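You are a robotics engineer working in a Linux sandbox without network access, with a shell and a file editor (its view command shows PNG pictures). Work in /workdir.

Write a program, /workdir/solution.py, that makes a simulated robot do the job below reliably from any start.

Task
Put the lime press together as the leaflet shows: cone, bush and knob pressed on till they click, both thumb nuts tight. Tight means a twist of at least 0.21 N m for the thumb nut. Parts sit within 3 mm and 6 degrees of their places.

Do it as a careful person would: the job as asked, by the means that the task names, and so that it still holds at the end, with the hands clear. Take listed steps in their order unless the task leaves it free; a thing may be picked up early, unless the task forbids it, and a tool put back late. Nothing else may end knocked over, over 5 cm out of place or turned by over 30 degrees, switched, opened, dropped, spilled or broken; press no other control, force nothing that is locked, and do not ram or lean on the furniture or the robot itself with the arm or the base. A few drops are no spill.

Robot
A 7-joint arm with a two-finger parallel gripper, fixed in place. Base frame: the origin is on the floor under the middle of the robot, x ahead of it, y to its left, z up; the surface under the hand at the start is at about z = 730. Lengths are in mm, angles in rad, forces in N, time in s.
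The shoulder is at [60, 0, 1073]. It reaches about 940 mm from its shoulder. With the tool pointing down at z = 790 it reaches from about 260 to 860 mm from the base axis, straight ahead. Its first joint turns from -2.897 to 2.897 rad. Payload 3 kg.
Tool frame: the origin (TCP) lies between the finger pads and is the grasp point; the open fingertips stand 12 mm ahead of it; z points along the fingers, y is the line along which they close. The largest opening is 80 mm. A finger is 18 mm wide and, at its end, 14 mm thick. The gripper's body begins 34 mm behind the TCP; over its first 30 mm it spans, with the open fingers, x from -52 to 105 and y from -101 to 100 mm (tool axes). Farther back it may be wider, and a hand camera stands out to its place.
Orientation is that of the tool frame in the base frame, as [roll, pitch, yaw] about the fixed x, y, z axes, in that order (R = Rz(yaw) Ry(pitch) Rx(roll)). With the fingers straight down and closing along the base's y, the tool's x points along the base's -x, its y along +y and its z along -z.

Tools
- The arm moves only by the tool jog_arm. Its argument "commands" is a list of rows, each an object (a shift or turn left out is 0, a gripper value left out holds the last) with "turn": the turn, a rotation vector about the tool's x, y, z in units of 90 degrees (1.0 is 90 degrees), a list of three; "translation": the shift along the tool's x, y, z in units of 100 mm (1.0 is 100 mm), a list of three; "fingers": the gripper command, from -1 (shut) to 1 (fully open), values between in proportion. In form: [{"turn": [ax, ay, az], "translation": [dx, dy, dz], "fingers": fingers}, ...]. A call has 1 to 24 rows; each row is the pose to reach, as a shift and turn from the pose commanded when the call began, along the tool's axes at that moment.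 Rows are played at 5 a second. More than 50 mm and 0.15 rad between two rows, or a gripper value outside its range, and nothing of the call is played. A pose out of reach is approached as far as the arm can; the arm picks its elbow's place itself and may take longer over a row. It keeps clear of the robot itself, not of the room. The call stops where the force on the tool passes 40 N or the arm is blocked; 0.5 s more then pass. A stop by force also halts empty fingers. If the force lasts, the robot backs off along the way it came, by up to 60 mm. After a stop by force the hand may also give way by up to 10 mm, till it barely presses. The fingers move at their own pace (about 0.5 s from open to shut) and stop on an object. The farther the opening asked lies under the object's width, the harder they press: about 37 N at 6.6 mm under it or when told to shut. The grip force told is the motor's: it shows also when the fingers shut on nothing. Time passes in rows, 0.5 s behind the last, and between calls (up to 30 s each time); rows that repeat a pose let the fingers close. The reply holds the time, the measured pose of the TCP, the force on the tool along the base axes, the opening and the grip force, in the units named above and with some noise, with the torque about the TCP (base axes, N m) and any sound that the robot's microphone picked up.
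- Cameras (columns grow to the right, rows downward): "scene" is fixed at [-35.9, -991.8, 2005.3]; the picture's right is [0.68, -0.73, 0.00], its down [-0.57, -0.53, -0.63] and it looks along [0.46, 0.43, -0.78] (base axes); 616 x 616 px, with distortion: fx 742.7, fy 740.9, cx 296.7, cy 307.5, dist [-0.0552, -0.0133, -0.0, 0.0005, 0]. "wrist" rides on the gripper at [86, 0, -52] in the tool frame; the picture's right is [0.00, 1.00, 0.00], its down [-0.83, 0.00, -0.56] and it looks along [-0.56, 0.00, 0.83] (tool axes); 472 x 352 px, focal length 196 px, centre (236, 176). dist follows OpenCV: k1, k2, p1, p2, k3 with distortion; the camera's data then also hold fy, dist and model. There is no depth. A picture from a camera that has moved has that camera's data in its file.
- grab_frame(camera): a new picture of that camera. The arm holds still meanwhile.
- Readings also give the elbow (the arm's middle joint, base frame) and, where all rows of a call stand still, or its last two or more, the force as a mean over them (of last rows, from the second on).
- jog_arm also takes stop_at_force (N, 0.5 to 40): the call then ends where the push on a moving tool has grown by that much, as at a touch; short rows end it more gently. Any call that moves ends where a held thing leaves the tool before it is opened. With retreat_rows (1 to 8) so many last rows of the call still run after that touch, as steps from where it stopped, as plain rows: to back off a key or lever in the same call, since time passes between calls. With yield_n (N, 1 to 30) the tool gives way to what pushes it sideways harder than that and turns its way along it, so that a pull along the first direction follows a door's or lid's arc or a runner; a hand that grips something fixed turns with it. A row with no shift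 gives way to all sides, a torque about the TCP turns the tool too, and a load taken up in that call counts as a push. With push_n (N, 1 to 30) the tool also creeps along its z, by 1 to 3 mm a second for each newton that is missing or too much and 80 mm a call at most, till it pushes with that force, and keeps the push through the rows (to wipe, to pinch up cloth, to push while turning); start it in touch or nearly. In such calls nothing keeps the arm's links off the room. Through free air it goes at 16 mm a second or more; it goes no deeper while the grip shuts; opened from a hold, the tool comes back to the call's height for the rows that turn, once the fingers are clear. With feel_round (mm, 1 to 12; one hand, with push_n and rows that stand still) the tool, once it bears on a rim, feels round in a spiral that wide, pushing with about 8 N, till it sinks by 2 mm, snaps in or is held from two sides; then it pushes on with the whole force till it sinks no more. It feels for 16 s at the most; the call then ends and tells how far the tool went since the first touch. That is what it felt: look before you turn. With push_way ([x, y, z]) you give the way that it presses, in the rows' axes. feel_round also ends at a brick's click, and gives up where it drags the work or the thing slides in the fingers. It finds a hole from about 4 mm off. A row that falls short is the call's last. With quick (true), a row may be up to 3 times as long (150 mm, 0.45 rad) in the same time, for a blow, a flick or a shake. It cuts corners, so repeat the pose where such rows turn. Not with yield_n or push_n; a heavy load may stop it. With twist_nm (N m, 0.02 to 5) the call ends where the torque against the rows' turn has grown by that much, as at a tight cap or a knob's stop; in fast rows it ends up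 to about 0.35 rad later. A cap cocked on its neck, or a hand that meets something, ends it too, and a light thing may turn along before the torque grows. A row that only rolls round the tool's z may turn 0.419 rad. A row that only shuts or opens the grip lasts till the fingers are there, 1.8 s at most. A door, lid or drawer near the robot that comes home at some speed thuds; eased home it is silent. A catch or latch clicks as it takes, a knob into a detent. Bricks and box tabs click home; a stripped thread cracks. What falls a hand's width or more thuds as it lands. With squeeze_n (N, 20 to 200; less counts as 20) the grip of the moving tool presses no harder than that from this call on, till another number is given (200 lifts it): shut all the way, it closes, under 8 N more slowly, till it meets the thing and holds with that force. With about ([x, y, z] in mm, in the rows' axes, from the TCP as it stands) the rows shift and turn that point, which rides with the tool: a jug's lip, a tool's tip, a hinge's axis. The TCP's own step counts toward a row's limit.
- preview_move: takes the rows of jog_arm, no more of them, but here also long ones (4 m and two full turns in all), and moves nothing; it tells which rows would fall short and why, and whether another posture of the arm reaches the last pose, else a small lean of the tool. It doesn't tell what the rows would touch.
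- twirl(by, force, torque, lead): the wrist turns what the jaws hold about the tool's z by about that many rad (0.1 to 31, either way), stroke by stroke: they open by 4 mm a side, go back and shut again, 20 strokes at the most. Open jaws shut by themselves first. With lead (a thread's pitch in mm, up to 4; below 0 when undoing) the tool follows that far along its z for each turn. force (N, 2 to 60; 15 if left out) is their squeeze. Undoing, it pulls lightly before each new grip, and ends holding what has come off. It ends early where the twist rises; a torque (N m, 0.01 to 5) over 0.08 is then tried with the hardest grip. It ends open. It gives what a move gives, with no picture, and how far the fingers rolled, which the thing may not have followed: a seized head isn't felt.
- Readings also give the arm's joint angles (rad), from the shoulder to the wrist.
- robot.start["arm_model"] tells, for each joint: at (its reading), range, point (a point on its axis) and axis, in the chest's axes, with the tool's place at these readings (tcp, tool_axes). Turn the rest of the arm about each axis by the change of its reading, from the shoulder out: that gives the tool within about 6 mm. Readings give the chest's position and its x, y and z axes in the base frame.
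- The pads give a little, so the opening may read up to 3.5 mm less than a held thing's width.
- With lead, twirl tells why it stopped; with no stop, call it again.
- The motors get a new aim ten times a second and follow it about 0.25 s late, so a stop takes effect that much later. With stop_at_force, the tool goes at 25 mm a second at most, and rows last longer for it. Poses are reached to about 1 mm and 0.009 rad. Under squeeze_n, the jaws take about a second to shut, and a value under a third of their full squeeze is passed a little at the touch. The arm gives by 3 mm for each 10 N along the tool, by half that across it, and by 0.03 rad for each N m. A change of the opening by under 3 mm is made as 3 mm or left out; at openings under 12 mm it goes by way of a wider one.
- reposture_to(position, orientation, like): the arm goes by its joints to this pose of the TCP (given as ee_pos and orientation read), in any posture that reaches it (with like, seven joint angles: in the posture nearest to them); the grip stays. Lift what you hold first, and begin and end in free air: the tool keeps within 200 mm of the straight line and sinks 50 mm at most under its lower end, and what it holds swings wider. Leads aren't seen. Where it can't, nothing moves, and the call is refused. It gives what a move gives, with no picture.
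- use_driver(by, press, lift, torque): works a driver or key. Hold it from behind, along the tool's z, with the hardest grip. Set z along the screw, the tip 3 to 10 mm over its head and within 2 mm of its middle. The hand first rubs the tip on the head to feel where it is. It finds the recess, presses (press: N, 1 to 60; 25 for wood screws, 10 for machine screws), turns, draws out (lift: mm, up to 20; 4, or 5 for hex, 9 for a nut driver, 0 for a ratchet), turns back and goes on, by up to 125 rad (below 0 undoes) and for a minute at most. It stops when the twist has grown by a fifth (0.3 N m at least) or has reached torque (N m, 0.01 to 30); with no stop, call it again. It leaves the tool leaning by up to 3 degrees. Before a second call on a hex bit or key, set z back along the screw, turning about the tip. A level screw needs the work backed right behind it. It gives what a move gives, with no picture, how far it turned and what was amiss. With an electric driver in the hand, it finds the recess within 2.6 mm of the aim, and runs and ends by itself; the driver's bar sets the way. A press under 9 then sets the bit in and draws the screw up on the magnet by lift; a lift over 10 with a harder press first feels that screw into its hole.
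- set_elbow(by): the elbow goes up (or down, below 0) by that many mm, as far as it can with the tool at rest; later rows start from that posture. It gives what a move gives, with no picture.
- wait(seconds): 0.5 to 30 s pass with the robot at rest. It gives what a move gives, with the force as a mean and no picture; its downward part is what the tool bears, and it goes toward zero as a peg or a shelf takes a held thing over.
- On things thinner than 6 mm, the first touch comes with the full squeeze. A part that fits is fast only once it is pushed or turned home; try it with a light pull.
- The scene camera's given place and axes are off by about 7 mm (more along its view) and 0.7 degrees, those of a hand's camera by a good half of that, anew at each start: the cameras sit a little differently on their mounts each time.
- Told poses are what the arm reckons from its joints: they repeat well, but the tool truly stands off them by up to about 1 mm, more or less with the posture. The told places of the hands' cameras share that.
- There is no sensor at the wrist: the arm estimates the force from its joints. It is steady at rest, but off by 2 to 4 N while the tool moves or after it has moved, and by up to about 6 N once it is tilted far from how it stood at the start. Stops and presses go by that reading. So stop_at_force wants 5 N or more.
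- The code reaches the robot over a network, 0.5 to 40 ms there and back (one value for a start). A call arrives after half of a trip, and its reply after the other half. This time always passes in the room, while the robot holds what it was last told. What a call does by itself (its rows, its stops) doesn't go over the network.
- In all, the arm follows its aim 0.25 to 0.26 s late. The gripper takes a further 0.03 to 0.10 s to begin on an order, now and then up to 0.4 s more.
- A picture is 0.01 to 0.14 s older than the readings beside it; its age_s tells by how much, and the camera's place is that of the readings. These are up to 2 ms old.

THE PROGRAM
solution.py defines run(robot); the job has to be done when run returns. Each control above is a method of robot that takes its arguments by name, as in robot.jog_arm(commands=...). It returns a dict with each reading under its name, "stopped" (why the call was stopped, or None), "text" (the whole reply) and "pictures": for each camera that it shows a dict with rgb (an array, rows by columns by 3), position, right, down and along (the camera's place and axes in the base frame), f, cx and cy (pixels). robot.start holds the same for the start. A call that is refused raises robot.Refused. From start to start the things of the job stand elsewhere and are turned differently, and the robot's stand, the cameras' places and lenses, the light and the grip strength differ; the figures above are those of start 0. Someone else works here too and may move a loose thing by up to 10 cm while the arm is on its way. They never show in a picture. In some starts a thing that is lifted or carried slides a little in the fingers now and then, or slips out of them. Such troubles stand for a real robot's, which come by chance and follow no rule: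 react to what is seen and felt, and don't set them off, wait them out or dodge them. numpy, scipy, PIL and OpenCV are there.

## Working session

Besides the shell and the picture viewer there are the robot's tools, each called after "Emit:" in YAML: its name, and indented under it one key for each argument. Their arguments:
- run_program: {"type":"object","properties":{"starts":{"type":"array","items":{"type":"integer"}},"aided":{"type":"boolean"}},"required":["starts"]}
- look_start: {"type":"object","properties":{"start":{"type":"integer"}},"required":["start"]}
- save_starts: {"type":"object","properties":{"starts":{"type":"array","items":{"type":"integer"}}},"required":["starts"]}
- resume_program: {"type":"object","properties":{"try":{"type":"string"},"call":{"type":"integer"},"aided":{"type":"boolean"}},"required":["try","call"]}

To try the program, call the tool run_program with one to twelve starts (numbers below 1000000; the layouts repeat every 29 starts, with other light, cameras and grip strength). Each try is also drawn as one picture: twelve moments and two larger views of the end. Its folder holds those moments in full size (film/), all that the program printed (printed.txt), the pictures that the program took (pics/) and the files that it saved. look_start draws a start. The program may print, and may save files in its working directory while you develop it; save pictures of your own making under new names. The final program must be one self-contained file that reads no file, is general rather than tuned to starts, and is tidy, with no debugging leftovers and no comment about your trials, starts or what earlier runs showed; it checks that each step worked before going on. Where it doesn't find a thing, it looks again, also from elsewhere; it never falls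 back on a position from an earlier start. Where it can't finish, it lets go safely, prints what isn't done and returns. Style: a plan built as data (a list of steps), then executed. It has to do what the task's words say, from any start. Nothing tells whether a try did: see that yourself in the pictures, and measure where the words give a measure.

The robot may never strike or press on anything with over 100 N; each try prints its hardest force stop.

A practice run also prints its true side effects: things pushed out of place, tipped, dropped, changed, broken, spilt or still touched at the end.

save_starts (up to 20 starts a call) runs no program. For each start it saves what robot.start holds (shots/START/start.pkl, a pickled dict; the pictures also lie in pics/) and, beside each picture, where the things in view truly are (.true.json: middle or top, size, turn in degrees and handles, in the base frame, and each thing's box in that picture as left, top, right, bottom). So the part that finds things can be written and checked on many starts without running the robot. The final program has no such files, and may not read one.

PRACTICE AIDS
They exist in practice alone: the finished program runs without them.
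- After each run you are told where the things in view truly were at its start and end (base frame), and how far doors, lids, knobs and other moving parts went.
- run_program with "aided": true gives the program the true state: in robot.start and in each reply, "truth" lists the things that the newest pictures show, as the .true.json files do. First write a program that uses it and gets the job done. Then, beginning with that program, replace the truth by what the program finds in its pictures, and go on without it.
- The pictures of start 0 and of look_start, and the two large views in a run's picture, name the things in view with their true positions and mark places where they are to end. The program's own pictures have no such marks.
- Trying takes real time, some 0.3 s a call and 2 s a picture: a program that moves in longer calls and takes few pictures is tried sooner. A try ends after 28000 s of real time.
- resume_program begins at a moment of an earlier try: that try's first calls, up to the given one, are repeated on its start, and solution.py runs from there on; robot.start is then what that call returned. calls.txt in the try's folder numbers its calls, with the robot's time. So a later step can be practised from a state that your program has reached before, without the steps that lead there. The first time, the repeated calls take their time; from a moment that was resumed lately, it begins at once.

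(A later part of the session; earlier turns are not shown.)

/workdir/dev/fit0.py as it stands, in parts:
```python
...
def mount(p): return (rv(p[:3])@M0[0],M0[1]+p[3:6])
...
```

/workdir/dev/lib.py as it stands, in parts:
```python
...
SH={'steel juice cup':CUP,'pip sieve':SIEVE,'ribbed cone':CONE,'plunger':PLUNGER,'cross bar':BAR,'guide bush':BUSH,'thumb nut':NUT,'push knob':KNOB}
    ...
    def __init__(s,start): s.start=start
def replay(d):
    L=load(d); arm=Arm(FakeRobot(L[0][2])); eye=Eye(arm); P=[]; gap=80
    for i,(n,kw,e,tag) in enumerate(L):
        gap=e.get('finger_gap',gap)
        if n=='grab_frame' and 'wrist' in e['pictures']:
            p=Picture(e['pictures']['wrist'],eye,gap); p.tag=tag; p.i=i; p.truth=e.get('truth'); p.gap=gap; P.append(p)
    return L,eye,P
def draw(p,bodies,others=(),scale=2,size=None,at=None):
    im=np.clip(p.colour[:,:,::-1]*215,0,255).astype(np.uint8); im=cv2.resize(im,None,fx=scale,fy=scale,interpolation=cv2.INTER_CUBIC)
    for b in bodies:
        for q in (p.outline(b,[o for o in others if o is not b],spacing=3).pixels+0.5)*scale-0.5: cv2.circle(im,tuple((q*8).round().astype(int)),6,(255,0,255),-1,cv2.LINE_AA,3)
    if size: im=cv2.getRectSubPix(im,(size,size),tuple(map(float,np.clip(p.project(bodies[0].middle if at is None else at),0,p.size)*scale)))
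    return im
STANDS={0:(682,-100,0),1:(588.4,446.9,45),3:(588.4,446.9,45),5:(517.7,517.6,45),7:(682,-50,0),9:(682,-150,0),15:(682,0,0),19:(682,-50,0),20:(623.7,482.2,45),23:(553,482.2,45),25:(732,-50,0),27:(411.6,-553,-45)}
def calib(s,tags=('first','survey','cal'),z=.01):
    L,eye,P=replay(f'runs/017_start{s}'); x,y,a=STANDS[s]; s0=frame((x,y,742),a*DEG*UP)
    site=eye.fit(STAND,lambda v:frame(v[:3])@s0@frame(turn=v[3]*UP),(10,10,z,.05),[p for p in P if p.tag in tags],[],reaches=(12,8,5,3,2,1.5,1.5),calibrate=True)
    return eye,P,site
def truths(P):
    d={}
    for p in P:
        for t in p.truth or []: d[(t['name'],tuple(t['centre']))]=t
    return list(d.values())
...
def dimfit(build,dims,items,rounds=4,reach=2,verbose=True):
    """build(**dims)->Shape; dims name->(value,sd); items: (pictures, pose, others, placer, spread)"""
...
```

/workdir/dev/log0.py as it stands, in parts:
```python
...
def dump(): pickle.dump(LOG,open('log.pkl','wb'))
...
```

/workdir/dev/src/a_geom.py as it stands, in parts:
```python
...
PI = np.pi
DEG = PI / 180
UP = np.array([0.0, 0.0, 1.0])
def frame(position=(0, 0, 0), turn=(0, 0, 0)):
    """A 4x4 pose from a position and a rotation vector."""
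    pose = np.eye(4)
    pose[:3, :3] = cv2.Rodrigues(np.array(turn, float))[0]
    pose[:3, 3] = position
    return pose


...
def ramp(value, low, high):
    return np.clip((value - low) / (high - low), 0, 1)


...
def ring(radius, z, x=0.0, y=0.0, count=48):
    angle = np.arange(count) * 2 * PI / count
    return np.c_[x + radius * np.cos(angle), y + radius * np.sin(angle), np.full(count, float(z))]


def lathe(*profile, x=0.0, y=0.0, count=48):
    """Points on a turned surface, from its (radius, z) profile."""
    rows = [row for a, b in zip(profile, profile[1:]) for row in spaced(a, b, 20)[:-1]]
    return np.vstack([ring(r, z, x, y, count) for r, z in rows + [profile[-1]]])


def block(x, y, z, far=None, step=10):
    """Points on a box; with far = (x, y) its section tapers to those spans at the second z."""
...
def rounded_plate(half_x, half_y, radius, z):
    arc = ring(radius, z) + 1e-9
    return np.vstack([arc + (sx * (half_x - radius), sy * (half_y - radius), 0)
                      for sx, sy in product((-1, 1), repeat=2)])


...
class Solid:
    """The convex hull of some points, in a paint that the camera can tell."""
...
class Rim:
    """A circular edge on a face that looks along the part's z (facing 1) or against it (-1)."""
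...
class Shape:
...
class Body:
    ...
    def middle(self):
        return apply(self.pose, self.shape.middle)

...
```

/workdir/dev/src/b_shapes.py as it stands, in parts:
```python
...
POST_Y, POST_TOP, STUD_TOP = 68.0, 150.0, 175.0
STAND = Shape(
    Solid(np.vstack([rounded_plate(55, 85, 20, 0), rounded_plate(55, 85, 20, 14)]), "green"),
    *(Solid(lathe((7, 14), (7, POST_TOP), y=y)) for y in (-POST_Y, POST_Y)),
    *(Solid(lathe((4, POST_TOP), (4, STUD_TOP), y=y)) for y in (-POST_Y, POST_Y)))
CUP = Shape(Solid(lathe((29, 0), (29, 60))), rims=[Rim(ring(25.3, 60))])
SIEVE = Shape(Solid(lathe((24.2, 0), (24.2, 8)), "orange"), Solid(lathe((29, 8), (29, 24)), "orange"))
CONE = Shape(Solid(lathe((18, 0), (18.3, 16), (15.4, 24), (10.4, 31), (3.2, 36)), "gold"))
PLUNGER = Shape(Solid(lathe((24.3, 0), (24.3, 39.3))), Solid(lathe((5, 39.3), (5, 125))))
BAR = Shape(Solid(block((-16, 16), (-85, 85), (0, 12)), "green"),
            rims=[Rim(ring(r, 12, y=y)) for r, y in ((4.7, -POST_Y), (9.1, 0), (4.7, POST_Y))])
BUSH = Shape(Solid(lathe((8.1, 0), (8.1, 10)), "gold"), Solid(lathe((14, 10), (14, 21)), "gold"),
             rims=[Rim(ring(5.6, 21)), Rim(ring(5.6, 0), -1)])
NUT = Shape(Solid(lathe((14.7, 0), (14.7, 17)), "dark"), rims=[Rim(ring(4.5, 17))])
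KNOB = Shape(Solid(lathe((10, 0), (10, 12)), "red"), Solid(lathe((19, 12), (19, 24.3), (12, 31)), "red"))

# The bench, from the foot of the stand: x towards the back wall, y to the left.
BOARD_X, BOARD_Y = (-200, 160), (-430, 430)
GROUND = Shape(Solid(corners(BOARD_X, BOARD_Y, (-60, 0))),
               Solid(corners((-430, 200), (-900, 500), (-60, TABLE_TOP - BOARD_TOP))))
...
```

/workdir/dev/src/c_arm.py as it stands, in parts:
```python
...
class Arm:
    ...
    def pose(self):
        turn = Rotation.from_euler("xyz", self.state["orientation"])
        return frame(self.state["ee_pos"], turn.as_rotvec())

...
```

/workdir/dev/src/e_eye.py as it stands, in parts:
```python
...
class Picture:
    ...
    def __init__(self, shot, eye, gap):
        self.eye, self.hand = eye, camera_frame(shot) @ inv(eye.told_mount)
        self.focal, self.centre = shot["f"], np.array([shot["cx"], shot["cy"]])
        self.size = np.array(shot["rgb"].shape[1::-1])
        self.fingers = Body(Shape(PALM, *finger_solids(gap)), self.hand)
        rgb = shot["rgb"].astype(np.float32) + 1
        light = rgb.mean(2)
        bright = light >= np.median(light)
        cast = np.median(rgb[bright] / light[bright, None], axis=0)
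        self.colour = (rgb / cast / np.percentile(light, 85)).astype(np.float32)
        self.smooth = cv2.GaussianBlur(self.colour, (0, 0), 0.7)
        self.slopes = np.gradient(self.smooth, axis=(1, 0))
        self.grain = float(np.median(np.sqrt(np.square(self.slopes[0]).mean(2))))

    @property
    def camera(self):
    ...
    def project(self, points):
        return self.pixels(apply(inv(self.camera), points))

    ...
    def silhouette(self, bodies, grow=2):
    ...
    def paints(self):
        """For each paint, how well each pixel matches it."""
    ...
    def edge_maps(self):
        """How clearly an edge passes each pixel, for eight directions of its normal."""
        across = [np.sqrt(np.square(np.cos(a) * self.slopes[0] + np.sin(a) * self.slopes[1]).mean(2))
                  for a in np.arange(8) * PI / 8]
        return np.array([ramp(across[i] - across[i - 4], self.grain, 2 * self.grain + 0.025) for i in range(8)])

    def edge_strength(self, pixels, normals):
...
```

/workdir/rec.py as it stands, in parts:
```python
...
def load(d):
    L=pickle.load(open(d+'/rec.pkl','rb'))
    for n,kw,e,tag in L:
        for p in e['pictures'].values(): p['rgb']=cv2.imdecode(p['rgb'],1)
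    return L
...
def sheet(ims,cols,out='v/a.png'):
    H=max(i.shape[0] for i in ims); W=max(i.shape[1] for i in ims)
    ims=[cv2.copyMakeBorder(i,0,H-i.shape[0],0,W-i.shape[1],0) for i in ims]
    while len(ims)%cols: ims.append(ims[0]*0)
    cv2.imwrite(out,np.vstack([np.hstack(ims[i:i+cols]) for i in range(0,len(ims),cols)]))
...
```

```bash
cd /workdir && cat /tmp/t5.py; cat rec.py; cat shots/13/pics/000_scene.true.json | head -c 3000; ls shots/13 shots/13/pics; free -m
```

```text
exec(open('/workdir/dev/lib.py').read())
L,eye,P=replay('runs/017_start0')
print([round(float(norm(p.hand[:3,3]-L[p.i-1][2]['ee_pos'])),2) for p in P[:14]], [L[p.i][2]['pictures']['wrist']['age_s'] for p in P[:8]])
D={s:calib(s) for s in STANDS}
def stand(h,r,ch,z0,pr,zs,sr,sc,py,top):
    return Shape(Solid(np.vstack([rounded_plate(55-ch,85-ch,r-ch,0),rounded_plate(55,85,r,z0),rounded_plate(55,85,r,h-ch),rounded_plate(55-ch,85-ch,r-ch,h)]),'green'),
     *(Solid(lathe((pr,14),(pr,zs),y=y)) for y in (-py,py)),*(Solid(lathe((sr,zs),(sr,top-sc),(sr-sc,top),y=y)) for y in (-py,py)))
dimfit(stand,dict(h=(14,.01),r=(20,2),ch=(1,1),z0=(1,1),pr=(7,1),zs=(150,2),sr=(4,1),sc=(.5,.5),py=(68,1),top=(175,.01)),[([p for p in P if p.tag=='cal'],site,[],lying,(3,3,.02)) for eye,P,site in D.values()])
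def items(name,pred=lambda t:t['tilt']==0):
    out=[]
    for s,(eye,P,site) in D.items():
        T=truths(P); B=[Body(SH[t['name']],frame(np.array(t['centre'])-SH[t['name']].middle,(t['yaw']+90)*DEG*UP)) if t['name'] in SH else None for t in T]
        for t,b in zip(T,B):
            if t['name']==name and pred(t):
                pics=[p for p in P if p.tag==name and norm(p.project(b.middle)-p.centre)<25]; pose=b.pose.copy(); pose[2,3]=742
                if t['tilt']==180: pose=frame((*t['centre'][:2],730+2*b.shape.middle[2]),(PI,0,0))
                if pics: out.append((pics,pose,[o for o in B if o and o is not b]+[Body(STAND,site)],lying,(3,3,.05 if name=='cross bar' else 1e-4)))
    return out
R={}
R['cup']=dimfit(lambda r0,r1,r2,z1,b:Shape(Solid(lathe((r0,0),(r1,z1))),Solid(lathe((r2,z1),(r2,60))),rims=[Rim(ring(b,60))]),dict(r0=(28.5,2),r1=(28.5,2),r2=(29,1),z1=(57,1),b=(25.3,1)),items('steel juice cup'))
R['sieve']=dimfit(lambda r0,z0,r1,r2,b:Shape(Solid(lathe((r0,0),(r0,z0)),'orange'),Solid(lathe((r1,z0),(r2,24)),'orange')),dict(r0=(24.2,1),z0=(8,2),r1=(29,1),r2=(29,1),b=(0,1)),items('pip sieve'))
R['cone']=dimfit(lambda a,b,c,d,e,f:Shape(Solid(lathe((a,0),(b,9),(c,17),(d,25),(e,32),(f,36)),'gold')),dict(a=(18,1),b=(18,1),c=(18,1),d=(15,2),e=(9.5,2),f=(3,2)),items('ribbed cone'))
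R['plunger']=dimfit(lambda a,b,z,c,r,ch:Shape(Solid(lathe((a,0),(b,z-c),(b-c,z))),Solid(lathe((r,z),(r,125-ch),(r-ch,125)))),dict(a=(24.3,1),b=(24.3,1),z=(42,3),c=(3,2),r=(5,1),ch=(1,1)),items('plunger'))
R['bar']=dimfit(lambda w,l,a,b:Shape(Solid(block((-w,w),(-l,l),(0,12)),'green'),rims=[Rim(ring(r,12,y=y)) for r,y in ((a,-68),(b,0),(a,68))]),dict(w=(16,1),l=(85,1),a=(4.7,1),b=(9.1,1)),items('cross bar'))
R['bush']=dimfit(lambda a,z,r,b:Shape(Solid(lathe((a,0),(a,z)),'gold'),Solid(lathe((r,z),(r,21)),'gold'),rims=[Rim(ring(b,21)),Rim(ring(b,0),-1)]),dict(a=(8.1,1),z=(10,1),r=(14,1),b=(5.6,1)),items('guide bush',lambda t:t['tilt'] in(0,180)))
R['nut']=dimfit(lambda a,z,r,b:Shape(Solid(lathe((a,0),(a,z)),'dark'),Solid(lathe((r,z),(r,17)),'dark'),rims=[Rim(ring(b,17))]),dict(a=(9,.5),z=(4,2),r=(14.7,1),b=(4.5,1)),items('thumb nut'))
R['knob']=dimfit(lambda a,z0,z1,z2,r,t,b:Shape(Solid(lathe((a,0),(a,z0)),'red'),Solid(lathe((a,z0),(r,z1),(r,z2),(t,31)),'red'),rims=[Rim(ring(b,0),-1)]),dict(a=(10,1),z0=(9,1),z1=(14,2),z2=(24.3,2),r=(19,1),t=(12,2),b=(5,1)),items('push knob',lambda t:t['tilt'] in(0,180)))
ims=[]
for k,name in zip(R,('steel juice cup','pip sieve','ribbed cone','plunger','cross bar','guide bush','thumb nut','push knob')):
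    I=items(name,lambda t:t['tilt'] in(0,180))
    for j in (3,4):
        ims.append(draw(I[j][0][j%2],[Body(R[k][0],R[k][1][j])],scale=4 if k not in('plunger','bar') else 2.5,size=300))
sheet(ims,4)
import pickle, cv2, numpy as np, glob
def load(d):
    L=pickle.load(open(d+'/rec.pkl','rb'))
    for n,kw,e,tag in L:
        for p in e['pictures'].values(): p['rgb']=cv2.imdecode(p['rgb'],1)
    return L
def br(im):
    im=im.astype(np.float32); return np.clip((im/np.percentile(im,99.0))**0.8*255,0,255).astype(np.uint8)
def sheet(ims,cols,out='v/a.png'):
    H=max(i.shape[0] for i in ims); W=max(i.shape[1] for i in ims)
    ims=[cv2.copyMakeBorder(i,0,H-i.shape[0],0,W-i.shape[1],0) for i in ims]
    while len(ims)%cols: ims.append(ims[0]*0)
    cv2.imwrite(out,np.vstack([np.hstack(ims[i:i+cols]) for i in range(0,len(ims),cols)]))
def label(im,t):
    im=np.ascontiguousarray(im); cv2.putText(im,str(t),(4,16),0,0.5,(0,0,255),1,cv2.LINE_AA); return im
if __name__=='__main__':
    import sys
    L=load(sys.argv[1]); sc=float(sys.argv[2]); cols=int(sys.argv[3])
    idx=[i for i,l in enumerate(L) if l[0]=='grab_frame']
    if len(sys.argv)>4: a,b=map(int,sys.argv[4].split(':')); idx=[i for i in idx if a<=i<=b]
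    sheet([label(cv2.resize(br(L[i][2]['pictures']['wrist']['rgb'])[:,:,::-1],None,fx=sc,fy=sc,interpolation=cv2.INTER_CUBIC if sc>1 else cv2.INTER_AREA),f'{i} {L[i][3]}') for i in idx],cols)
{"time_s": 0.0, "things": [{"name": "steel juice cup", "centre": [698.0, 226.0, 772.0], "size": [58.0, 58.0, 60.0], "yaw": 148.0, "tilt": 0, "foot_top_z": [742.0, 802.0], "box": [187, 206, 210, 235]}, {"name": "pip sieve", "centre": [488.0, 30.0, 754.0], "size": [58.0, 58.0, 24.0], "yaw": -144.0, "tilt": 0, "foot_top_z": [742.0, 766.0], "box": [162, 281, 186, 302]}, {"name": "plunger", "centre": [682.0, 360.0, 804.0], "size": [49.0, 49.0, 125.0], "yaw": 157.0, "tilt": 0, "foot_top_z": [742.0, 867.0], "box": [160, 175, 179, 218]}, {"name": "cross bar", "centre": [723.0, -197.0, 748.0], "size": [170.0, 32.0, 12.0], "yaw": -32.0, "tilt": 0, "foot_top_z": [742.0, 754.0], "box": [272, 286, 343, 307]}, {"name": "ribbed cone", "centre": [615.0, 254.0, 760.0], "size": [36.0, 36.0, 36.0], "yaw": -25.0, "tilt": 0, "foot_top_z": [742.0, 778.0], "box": [163, 226, 177, 241]}, {"name": "guide bush", "centre": [544.0, -124.0, 752.0], "size": [28.0, 28.0, 21.0], "yaw": 105.0, "tilt": 0, "foot_top_z": [742.0, 763.0], "box": [224, 307, 236, 320]}, {"name": "thumb nut", "centre": [620.0, 119.0, 750.0], "size": [30.0, 30.0, 17.0], "yaw": -54.0, "tilt": 0, "foot_top_z": [742.0, 759.0], "box": [192, 249, 204, 260]}, {"name": "thumb nut", "centre": [704.0, -348.0, 750.0], "size": [30.0, 30.0, 17.0], "yaw": -168.0, "tilt": 0, "foot_top_z": [742.0, 759.0], "box": [340, 325, 353, 338]}, {"name": "push knob", "centre": [567.0, -315.0, 757.0], "size": [38.0, 38.0, 31.0], "yaw": -115.0, "tilt": 0, "foot_top_z": [742.0, 773.0], "box": [283, 344, 301, 361]}, {"name": "press stand", "centre": [682.0, 0.0, 829.0],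 "size": [170.0, 110.0, 175.0], "yaw": -90.0, "tilt": 0, "foot_top_z": [742.0, 917.0], "box": [211, 200, 278, 291]}, {"name": "white board", "centre": [662.0, 0.0, 742.0], "size": [860.0, 360.0, 24.0], "yaw": -90.0, "tilt": 0, "foot_top_z": [730.0, 754.0], "box": [99, 182, 384, 414]}]}shots/13:
pics
start.pkl

shots/13/pics:
000_scene.json
000_scene.png
000_scene.true.json
000_wrist.json
000_wrist.png
000_wrist.true.json
               total        used        free      shared  buff/cache   available
Mem:            3984         267        3815          13          52        3717
Swap:              0           0           0
```

View /workdir/start0/pics/000_scene.png

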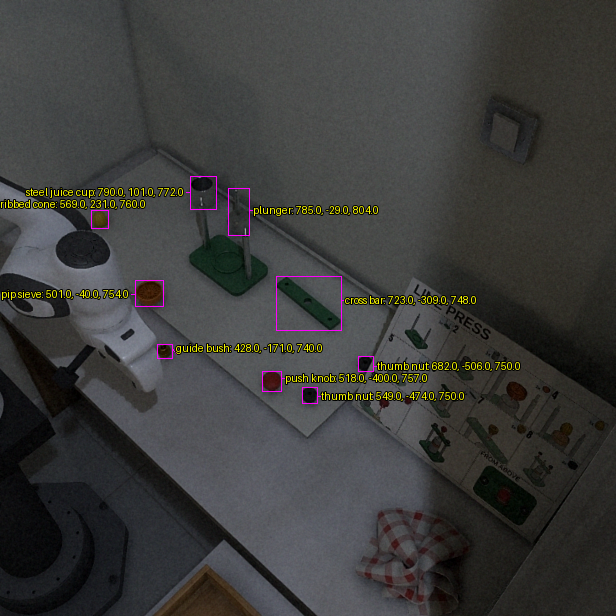

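```bash
cd /workdir && python3 - <<'EOF'
import re
f='dev/src/e_eye.py'; s=open(f).read()
s=s.replace('''        self.smooth = cv2.GaussianBlur(self.colour, (0, 0), 0.7)
        self.slopes = np.gradient(self.smooth, axis=(1, 0))
        self.grain = float(np.median(np.sqrt(np.square(self.slopes[0]).mean(2))))

''','''        self.grain = float(np.median(np.sqrt(np.square(np.gradient(self.smooth, axis=1)).mean(2))))

    @property
    def smooth(self):
        return cv2.GaussianBlur(self.colour, (0, 0), 0.7)

''')
s=s.replace('''        across = [np.sqrt(np.square(np.cos(a) * self.slopes[0] + np.sin(a) * self.slopes[1]).mean(2))
                  for a in np.arange(8) * PI / 8]
        return np.array([ramp(across[i] - across[i - 4], self.grain, 2 * self.grain + 0.025) for i in range(8)])
''','''        right, down = np.gradient(self.smooth, axis=(1, 0))
        across = [np.sqrt(np.square(x * right + y * down).mean(2)) for x, y, _ in ring(1, 0, count=16)[:8].tolist()]
        return np.float16([ramp(across[i] - across[i - 4], self.grain, 2 * self.grain + 0.025) for i in range(8)])
''')
open(f,'w').write(s)
f='dev/lib.py'; s=open(f).read()
s=s.replace("def replay(d):","def replay(d,keep=None):").replace("if n=='grab_frame' and 'wrist' in e['pictures']:","if n=='grab_frame' and 'wrist' in e['pictures'] and (keep is None or tag in keep):")
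s=s.replace("""def calib(s,tags=('first','survey','cal'),z=.01):
    L,eye,P=replay(f'runs/017_start{s}')""","""def calib(s,tags=('first','survey','cal'),z=.01,keep=None):
    L,eye,P=replay(f'runs/017_start{s}',keep)""")
open(f,'w').write(s)
EOF
cat > /tmp/c1.py <<'EOF'
exec(open('/workdir/dev/lib.py').read())
out={}
for s in STANDS:
    t=time.time(); eye,P,site=calib(s); out[s]=(eye.mount,eye.bleed,site,truths(P)); print(s,round(time.time()-t,1),site[:3,3],eye.mount[:3,3],round(eye.bleed,2),flush=True)
pickle.dump(out,open('/workdir/dev/cal017.pkl','wb'))
EOF
timeout 500 python3 -u /tmp/c1.py
```

```text
0 1.0 [682.11 -99.46 742.  ] [ 84.7    2.21 -57.59] 0.27
1 1.1 [588.61 447.51 742.  ] [ 87.85   0.44 -48.87] 0.37
3 1.0 [588.98 446.82 742.  ] [ 91.03   0.7  -61.49] 0.43
5 1.0 [517.64 517.32 742.  ] [ 87.05  -3.03 -61.73] 0.29
7 1.0 [681.65 -49.32 742.  ] [ 82.27  -1.8  -51.12] 0.25
9 1.0 [ 681.44 -151.    742.  ] [ 84.26   2.88 -57.28] 0.37
15 1.0 [682.13  -0.06 742.  ] [ 83.69   2.14 -51.07] 0.36
19 1.1 [683.18 -49.35 742.  ] [ 86.71   1.53 -53.78] 0.29
20 1.1 [623.79 481.94 742.  ] [ 87.51  -5.1  -52.43] 0.32
23 1.1 [552.35 481.94 742.  ] [ 85.35  -0.84 -53.78] 0.28
25 0.8 [731.83 -50.46 742.  ] [ 82.8   -5.17 -52.88] 0.42
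27 1.1 [ 411.52 -553.69  742.  ] [ 89.77  -1.41 -52.02] 0.43
```

```bash
cd /workdir && cat >> dev/lib.py <<'EOF'

def cached(s,keep=None):
    L,eye,P=replay(f'runs/017_start{s}',keep); eye.mount,eye.bleed,site,T=pickle.load(open('/workdir/dev/cal017.pkl','rb'))[s]
    return eye,P,site,T
def tbody(t): return Body(SH[t['name']],frame(np.array(t['centre'])-SH[t['name']].middle,(t['yaw']+90)*DEG*UP))
EOF
cat > /tmp/t5.py <<'EOF'
exec(open('/workdir/dev/lib.py').read())
def stand(h,r,ch,z0,pr,zs,sr,sc,py,top):
    return Shape(Solid(np.vstack([rounded_plate(55-ch,85-ch,r-ch,0),rounded_plate(55,85,r,z0),rounded_plate(55,85,r,h-ch),rounded_plate(55-ch,85-ch,r-ch,h)]),'green'),
     *(Solid(lathe((pr,14),(pr,zs),y=y)) for y in (-py,py)),*(Solid(lathe((sr,zs),(sr,top-sc),(sr-sc,top),y=y)) for y in (-py,py)))
I=[]
for s in (0,1,3,7,15,20):
    eye,P,site,T=cached(s,('cal',)); I.append((P,site,[],lying,(3,3,.02)))
dimfit(stand,dict(h=(14,.01),r=(20,2),ch=(1,1),z0=(1,1),pr=(7,1),zs=(150,2),sr=(4,1),sc=(.5,.5),py=(68,1),top=(175,.01)),I); del I
def items(name,pred=lambda t:t['tilt']==0):
    out=[]
    for s in STANDS:
        eye,P,site,T=cached(s,(name,)); B=[tbody(t) if t['name'] in SH else None for t in T]
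        for t,b in zip(T,B):
            if t['name']==name and pred(t):
                pics=[p for p in P if p.tag==name and norm(p.project(b.middle)-p.centre)<25]; pose=b.pose.copy(); pose[2,3]=742
                if t['tilt']==180: pose=frame((*t['centre'][:2],t['foot_top_z'][0]+2*b.shape.middle[2]),(PI,0,0))
                if pics: out.append((pics,pose,[o for o in B if o and o is not b]+[Body(STAND,site)],lying,(3,3,.05 if name=='cross bar' else 1e-4)))
    return out
ims=[]
def go(name,build,dims,pred=lambda t:t['tilt'] in (0,180)):
    I=items(name,pred); print(name,len(I),end=' '); sh,poses=dimfit(build,dims,I)
    for j in (3,4): ims.append(draw(I[j][0][j%len(I[j][0])],[Body(sh,poses[j])],scale=4 if name not in('plunger','cross bar') else 2.5,size=300))
go('steel juice cup',lambda r0,r1,r2,z1,b:Shape(Solid(lathe((r0,0),(r1,z1))),Solid(lathe((r2,z1),(r2,60))),rims=[Rim(ring(b,60))]),dict(r0=(28.5,2),r1=(28.5,2),r2=(29,1),z1=(57,1),b=(25.3,1)))
go('pip sieve',lambda r0,z0,r1,r2,b:Shape(Solid(lathe((r0,0),(r0,z0)),'orange'),Solid(lathe((r1,z0),(r2,24)),'orange')),dict(r0=(24.2,1),z0=(8,2),r1=(29,1),r2=(29,1),b=(0,1)))
go('ribbed cone',lambda a,b,c,d,e,f:Shape(Solid(lathe((a,0),(b,9),(c,17),(d,25),(e,32),(f,36)),'gold')),dict(a=(18,1),b=(18,1),c=(18,1),d=(15,2),e=(9.5,2),f=(3,2)))
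go('plunger',lambda a,b,z,c,r,ch:Shape(Solid(lathe((a,0),(b,z-c),(b-c,z))),Solid(lathe((r,z),(r,125-ch),(r-ch,125)))),dict(a=(24.3,1),b=(24.3,1),z=(42,3),c=(3,2),r=(5,1),ch=(1,1)))
go('cross bar',lambda w,l,a,b:Shape(Solid(block((-w,w),(-l,l),(0,12)),'green'),rims=[Rim(ring(r,12,y=y)) for r,y in ((a,-68),(b,0),(a,68))]),dict(w=(16,1),l=(85,1),a=(4.7,1),b=(9.1,1)))
go('guide bush',lambda a,z,r,b:Shape(Solid(lathe((a,0),(a,z)),'gold'),Solid(lathe((r,z),(r,21)),'gold'),rims=[Rim(ring(b,21)),Rim(ring(b,0),-1)]),dict(a=(8.1,1),z=(10,1),r=(14,1),b=(5.6,1)))
go('thumb nut',lambda a,z,r,b:Shape(Solid(lathe((a,0),(a,z)),'dark'),Solid(lathe((r,z),(r,17)),'dark'),rims=[Rim(ring(b,17))]),dict(a=(9,.5),z=(4,2),r=(14.7,1),b=(4.5,1)))
go('push knob',lambda a,z0,z1,z2,r,t,b:Shape(Solid(lathe((a,0),(a,z0)),'red'),Solid(lathe((a,z0),(r,z1),(r,z2),(t,31)),'red'),rims=[Rim(ring(b,0),-1)]),dict(a=(10,1),z0=(9,1),z1=(14,2),z2=(24.3,2),r=(19,1),t=(12,2),b=(5,1)))
sheet(ims,4)
EOF
timeout 560 python3 -u /tmp/t5.py
```

```text
{'h': 14.0, 'r': 20.73, 'ch': 0.31, 'z0': 4.1, 'pr': 7.11, 'zs': 151.05, 'sr': 4.13, 'sc': 0.17, 'py': 68.11, 'top': 175.0} mad 0.24
steel juice cup 11 {'r0': 28.75, 'r1': 29.57, 'r2': 29.67, 'z1': 56.72, 'b': 25.36} mad 0.345
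pip sieve 11 {'r0': 25.76, 'z0': 7.56, 'r1': 28.93, 'r2': 29.26, 'b': -0.14} mad 0.232
ribbed cone 11 {'a': 17.88, 'b': 18.2, 'c': 17.91, 'd': 15.12, 'e': 9.89, 'f': 2.13} mad 0.279
plunger 11 {'a': 24.61, 'b': 24.44, 'z': 42.74, 'c': 3.31, 'r': 5.22, 'ch': -0.04} mad 0.241
cross bar 12 {'w': 16.17, 'l': 85.27, 'a': 4.1, 'b': 8.74} mad 0.144
guide bush 10 {'a': 8.66, 'z': 10.39, 'r': 14.16, 'b': 5.3} mad 0.283
thumb nut 20 {'a': 11.38, 'z': 5.63, 'r': 15.0, 'b': 4.11} mad 0.273
push knob 12 {'a': 12.07, 'z0': 9.13, 'z1': 13.75, 'z2': 25.97, 'r': 18.92, 't': 12.65, 'b': 5.26} mad 0.281
```

View /workdir/v/a.png

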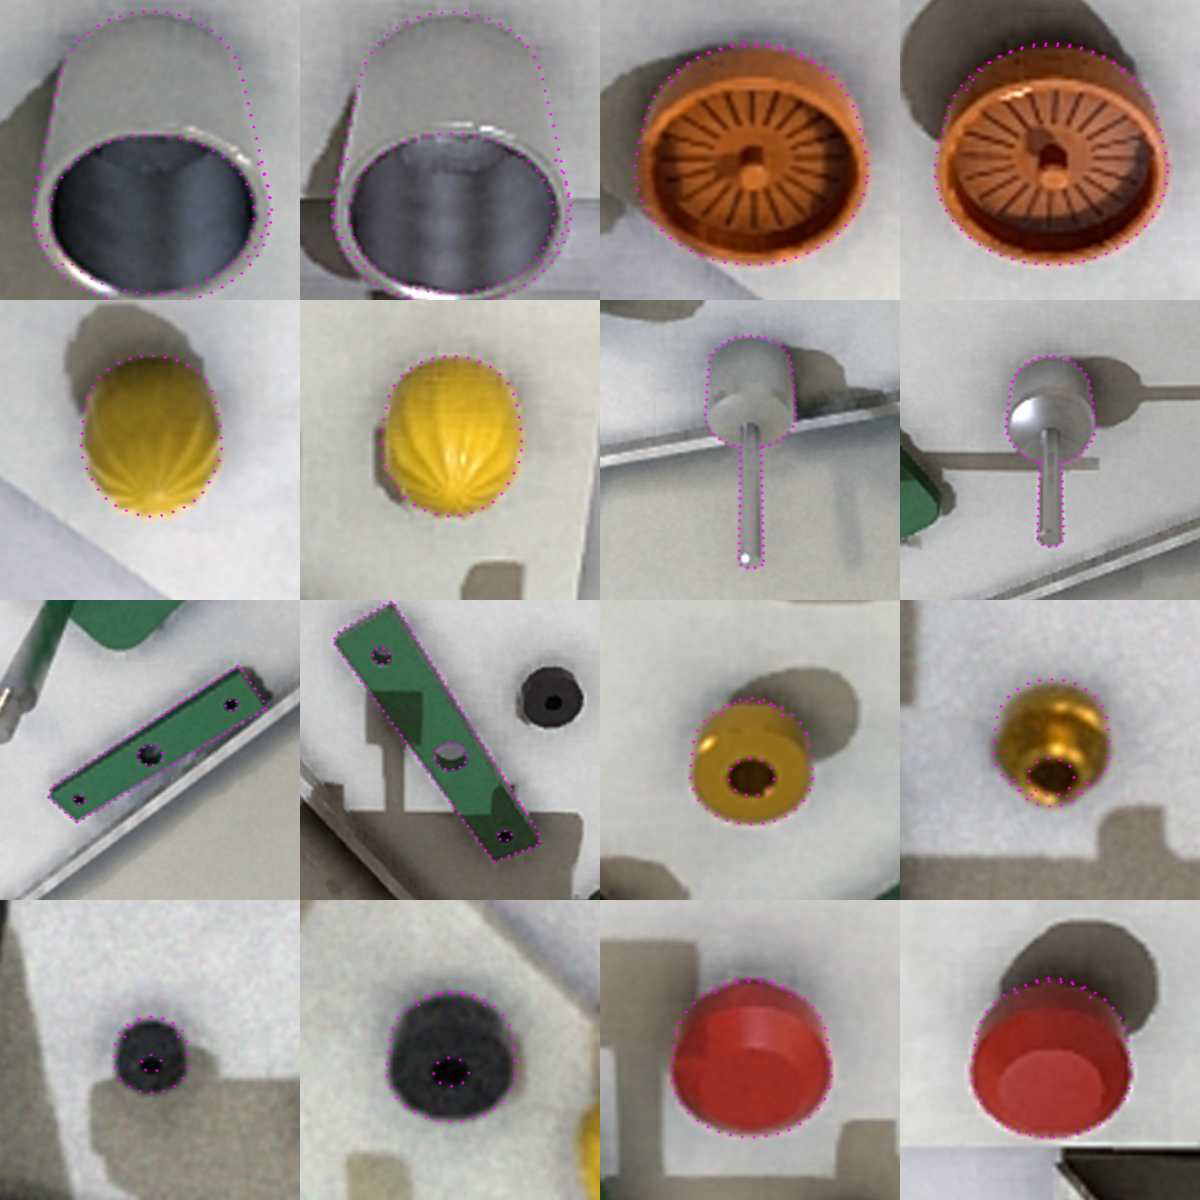

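```bash
cd /workdir && python3 - <<'EOF'
f='dev/src/b_shapes.py'; s=open(f).read()
a=s.index('CUP = Shape'); b=s.index('# The bench, from')
s=s[:a]+'''CUP = Shape(Solid(lathe((29, 0), (29, 60))), rims=[Rim(ring(25.3, 60))])
SIEVE = Shape(Solid(lathe((24.8, 0), (24.8, 8)), "orange"), Solid(lathe((29, 8), (29, 24)), "orange"))
CONE = Shape(Solid(lathe((18, 0), (18, 17), (15.1, 25), (9.9, 32), (2.2, 36)), "gold"))
PLUNGER = Shape(Solid(lathe((24.4, 0), (24.4, 39.4), (21, 42.7))), Solid(lathe((5, 42.7), (5, 125))))
BAR = Shape(Solid(block((-16, 16), (-85, 85), (0, 12)), "green"),
            rims=[Rim(ring(r, 12, y=y)) for r, y in ((4.3, -POST_Y), (8.8, 0), (4.3, POST_Y))])
BUSH = Shape(Solid(lathe((8.3, 0), (8.3, 10)), "gold"), Solid(lathe((14, 10), (14, 21)), "gold"),
             rims=[Rim(ring(5.4, 21)), Rim(ring(5.4, 0), -1)])
NUT = Shape(Solid(lathe((10, 0), (10, 5)), "dark"), Solid(lathe((15, 5), (15, 17)), "dark"),
            rims=[Rim(ring(4.2, 17)), Rim(ring(4.2, 0), -1)])
KNOB = Shape(Solid(lathe((10, 0), (10, 9)), "red"),
             Solid(lathe((10, 9), (19, 13.7), (19, 26), (12.6, 31)), "red"), rims=[Rim(ring(5.2, 0), -1)])

'''+s[b:]
open(f,'w').write(s)
EOF
cat > /tmp/t6.py <<'EOF'
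exec(open('/workdir/dev/lib.py').read())
# paint statistics on parts, in close and survey views
import collections
st=collections.defaultdict(list)
for s in STANDS:
    eye,P,site,T=cached(s)
    for t in T:
        if t['name'] not in SH or t['tilt']>5: continue
        b=tbody(t)
        for p in P:
            if p.tag!=t['name'] or norm(p.project(b.middle)-p.centre)>25: continue
            m=cv2.erode(p.silhouette([b],0).astype(np.uint8),np.ones((7,7),np.uint8))>0
            h,sa,v=cv2.split(cv2.cvtColor(p.smooth,cv2.COLOR_RGB2HSV)); hh=(h[m]+60)%360-60
            st[t['name']].append([*np.percentile(hh,[10,50,90]),*np.percentile(sa[m],[10,50]),*np.percentile(v[m],[10,50,90]),p.paints[b.shape.solids[0].paint][m].mean(),p.grain])
for k,v in st.items():
    v=np.array(v); print(k,len(v)); print('  min',v.min(0)); print('  med',np.median(v,0)); print('  max',v.max(0))
EOF
timeout 500 python3 -u /tmp/t6.py
```

```text
steel juice cup 22
  min [-13.46  18.94  71.27   0.01   0.02   0.08   0.41   0.62   0.63   0.  ]
  med [ 38.27 204.38 229.27   0.01   0.03   0.14   0.57   0.71   0.7    0.  ]
  max [153.19 230.86 256.14   0.02   0.11   0.35   0.68   0.77   0.98   0.01]
pip sieve 22
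  min [10.44 19.36 22.8   0.55  0.68  0.27  0.52  0.76  0.84  0.  ]
  med [18.77 23.4  24.9   0.75  0.83  0.37  0.64  0.8   0.99  0.  ]
  max [22.62 24.43 25.64  0.78  0.87  0.58  0.75  0.92  1.    0.01]
plunger 22
  min [-14.58  39.55 154.35   0.01   0.02   0.47   0.58   0.67   1.     0.  ]
  med [ 25.05  67.94 227.29   0.01   0.03   0.55   0.63   0.74   1.     0.  ]
  max [ 50.14 143.31 239.02   0.02   0.05   0.59   0.69   1.23   1.     0.01]
cross bar 24
  min [118.12 130.49 133.68   0.29   0.4    0.25   0.35   0.36   0.63   0.  ]
  med [138.32 142.44 144.83   0.39   0.45   0.35   0.5    0.52   0.83   0.  ]
  max [143.04 145.08 153.97   0.44   0.48   0.43   0.53   0.59   0.93   0.01]
ribbed cone 22
  min [43.2  44.59 45.35  0.66  0.75  0.45  0.58  0.86  1.    0.  ]
  med [44.77 45.86 46.76  0.71  0.78  0.69  0.88  1.08  1.    0.  ]
  max [45.68 46.6  47.38  0.74  0.81  0.94  1.08  1.21  1.    0.01]
thumb nut 40
  min [-49.22 -17.85  40.77   0.02   0.04   0.06   0.11   0.14   0.3    0.  ]
  med [154.05 214.11 235.93   0.04   0.09   0.13   0.21   0.23   1.     0.  ]
  max [220.69 231.79 292.03   0.13   0.17   0.17   0.54   0.61   1.     0.01]
push knob 22
  min [-14.2   -1.12   3.58   0.26   0.54   0.41   0.44   0.56   0.74   0.  ]
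  med [2.66 3.85 4.99 0.64 0.74 0.54 0.7  0.79 1.   0.  ]
  max [3.74 5.22 7.17 0.7  0.78 0.7  0.76 1.05 1.   0.01]
guide bush 16
  min [32.7  40.46 41.19  0.64  0.67  0.21  0.45  0.48  0.89  0.  ]
  med [34.63 41.3  42.06  0.75  0.82  0.27  0.63  0.68  0.93  0.  ]
  max [37.85 41.9  43.11  0.79  0.84  0.32  1.1   1.61  0.98  0.01]
```

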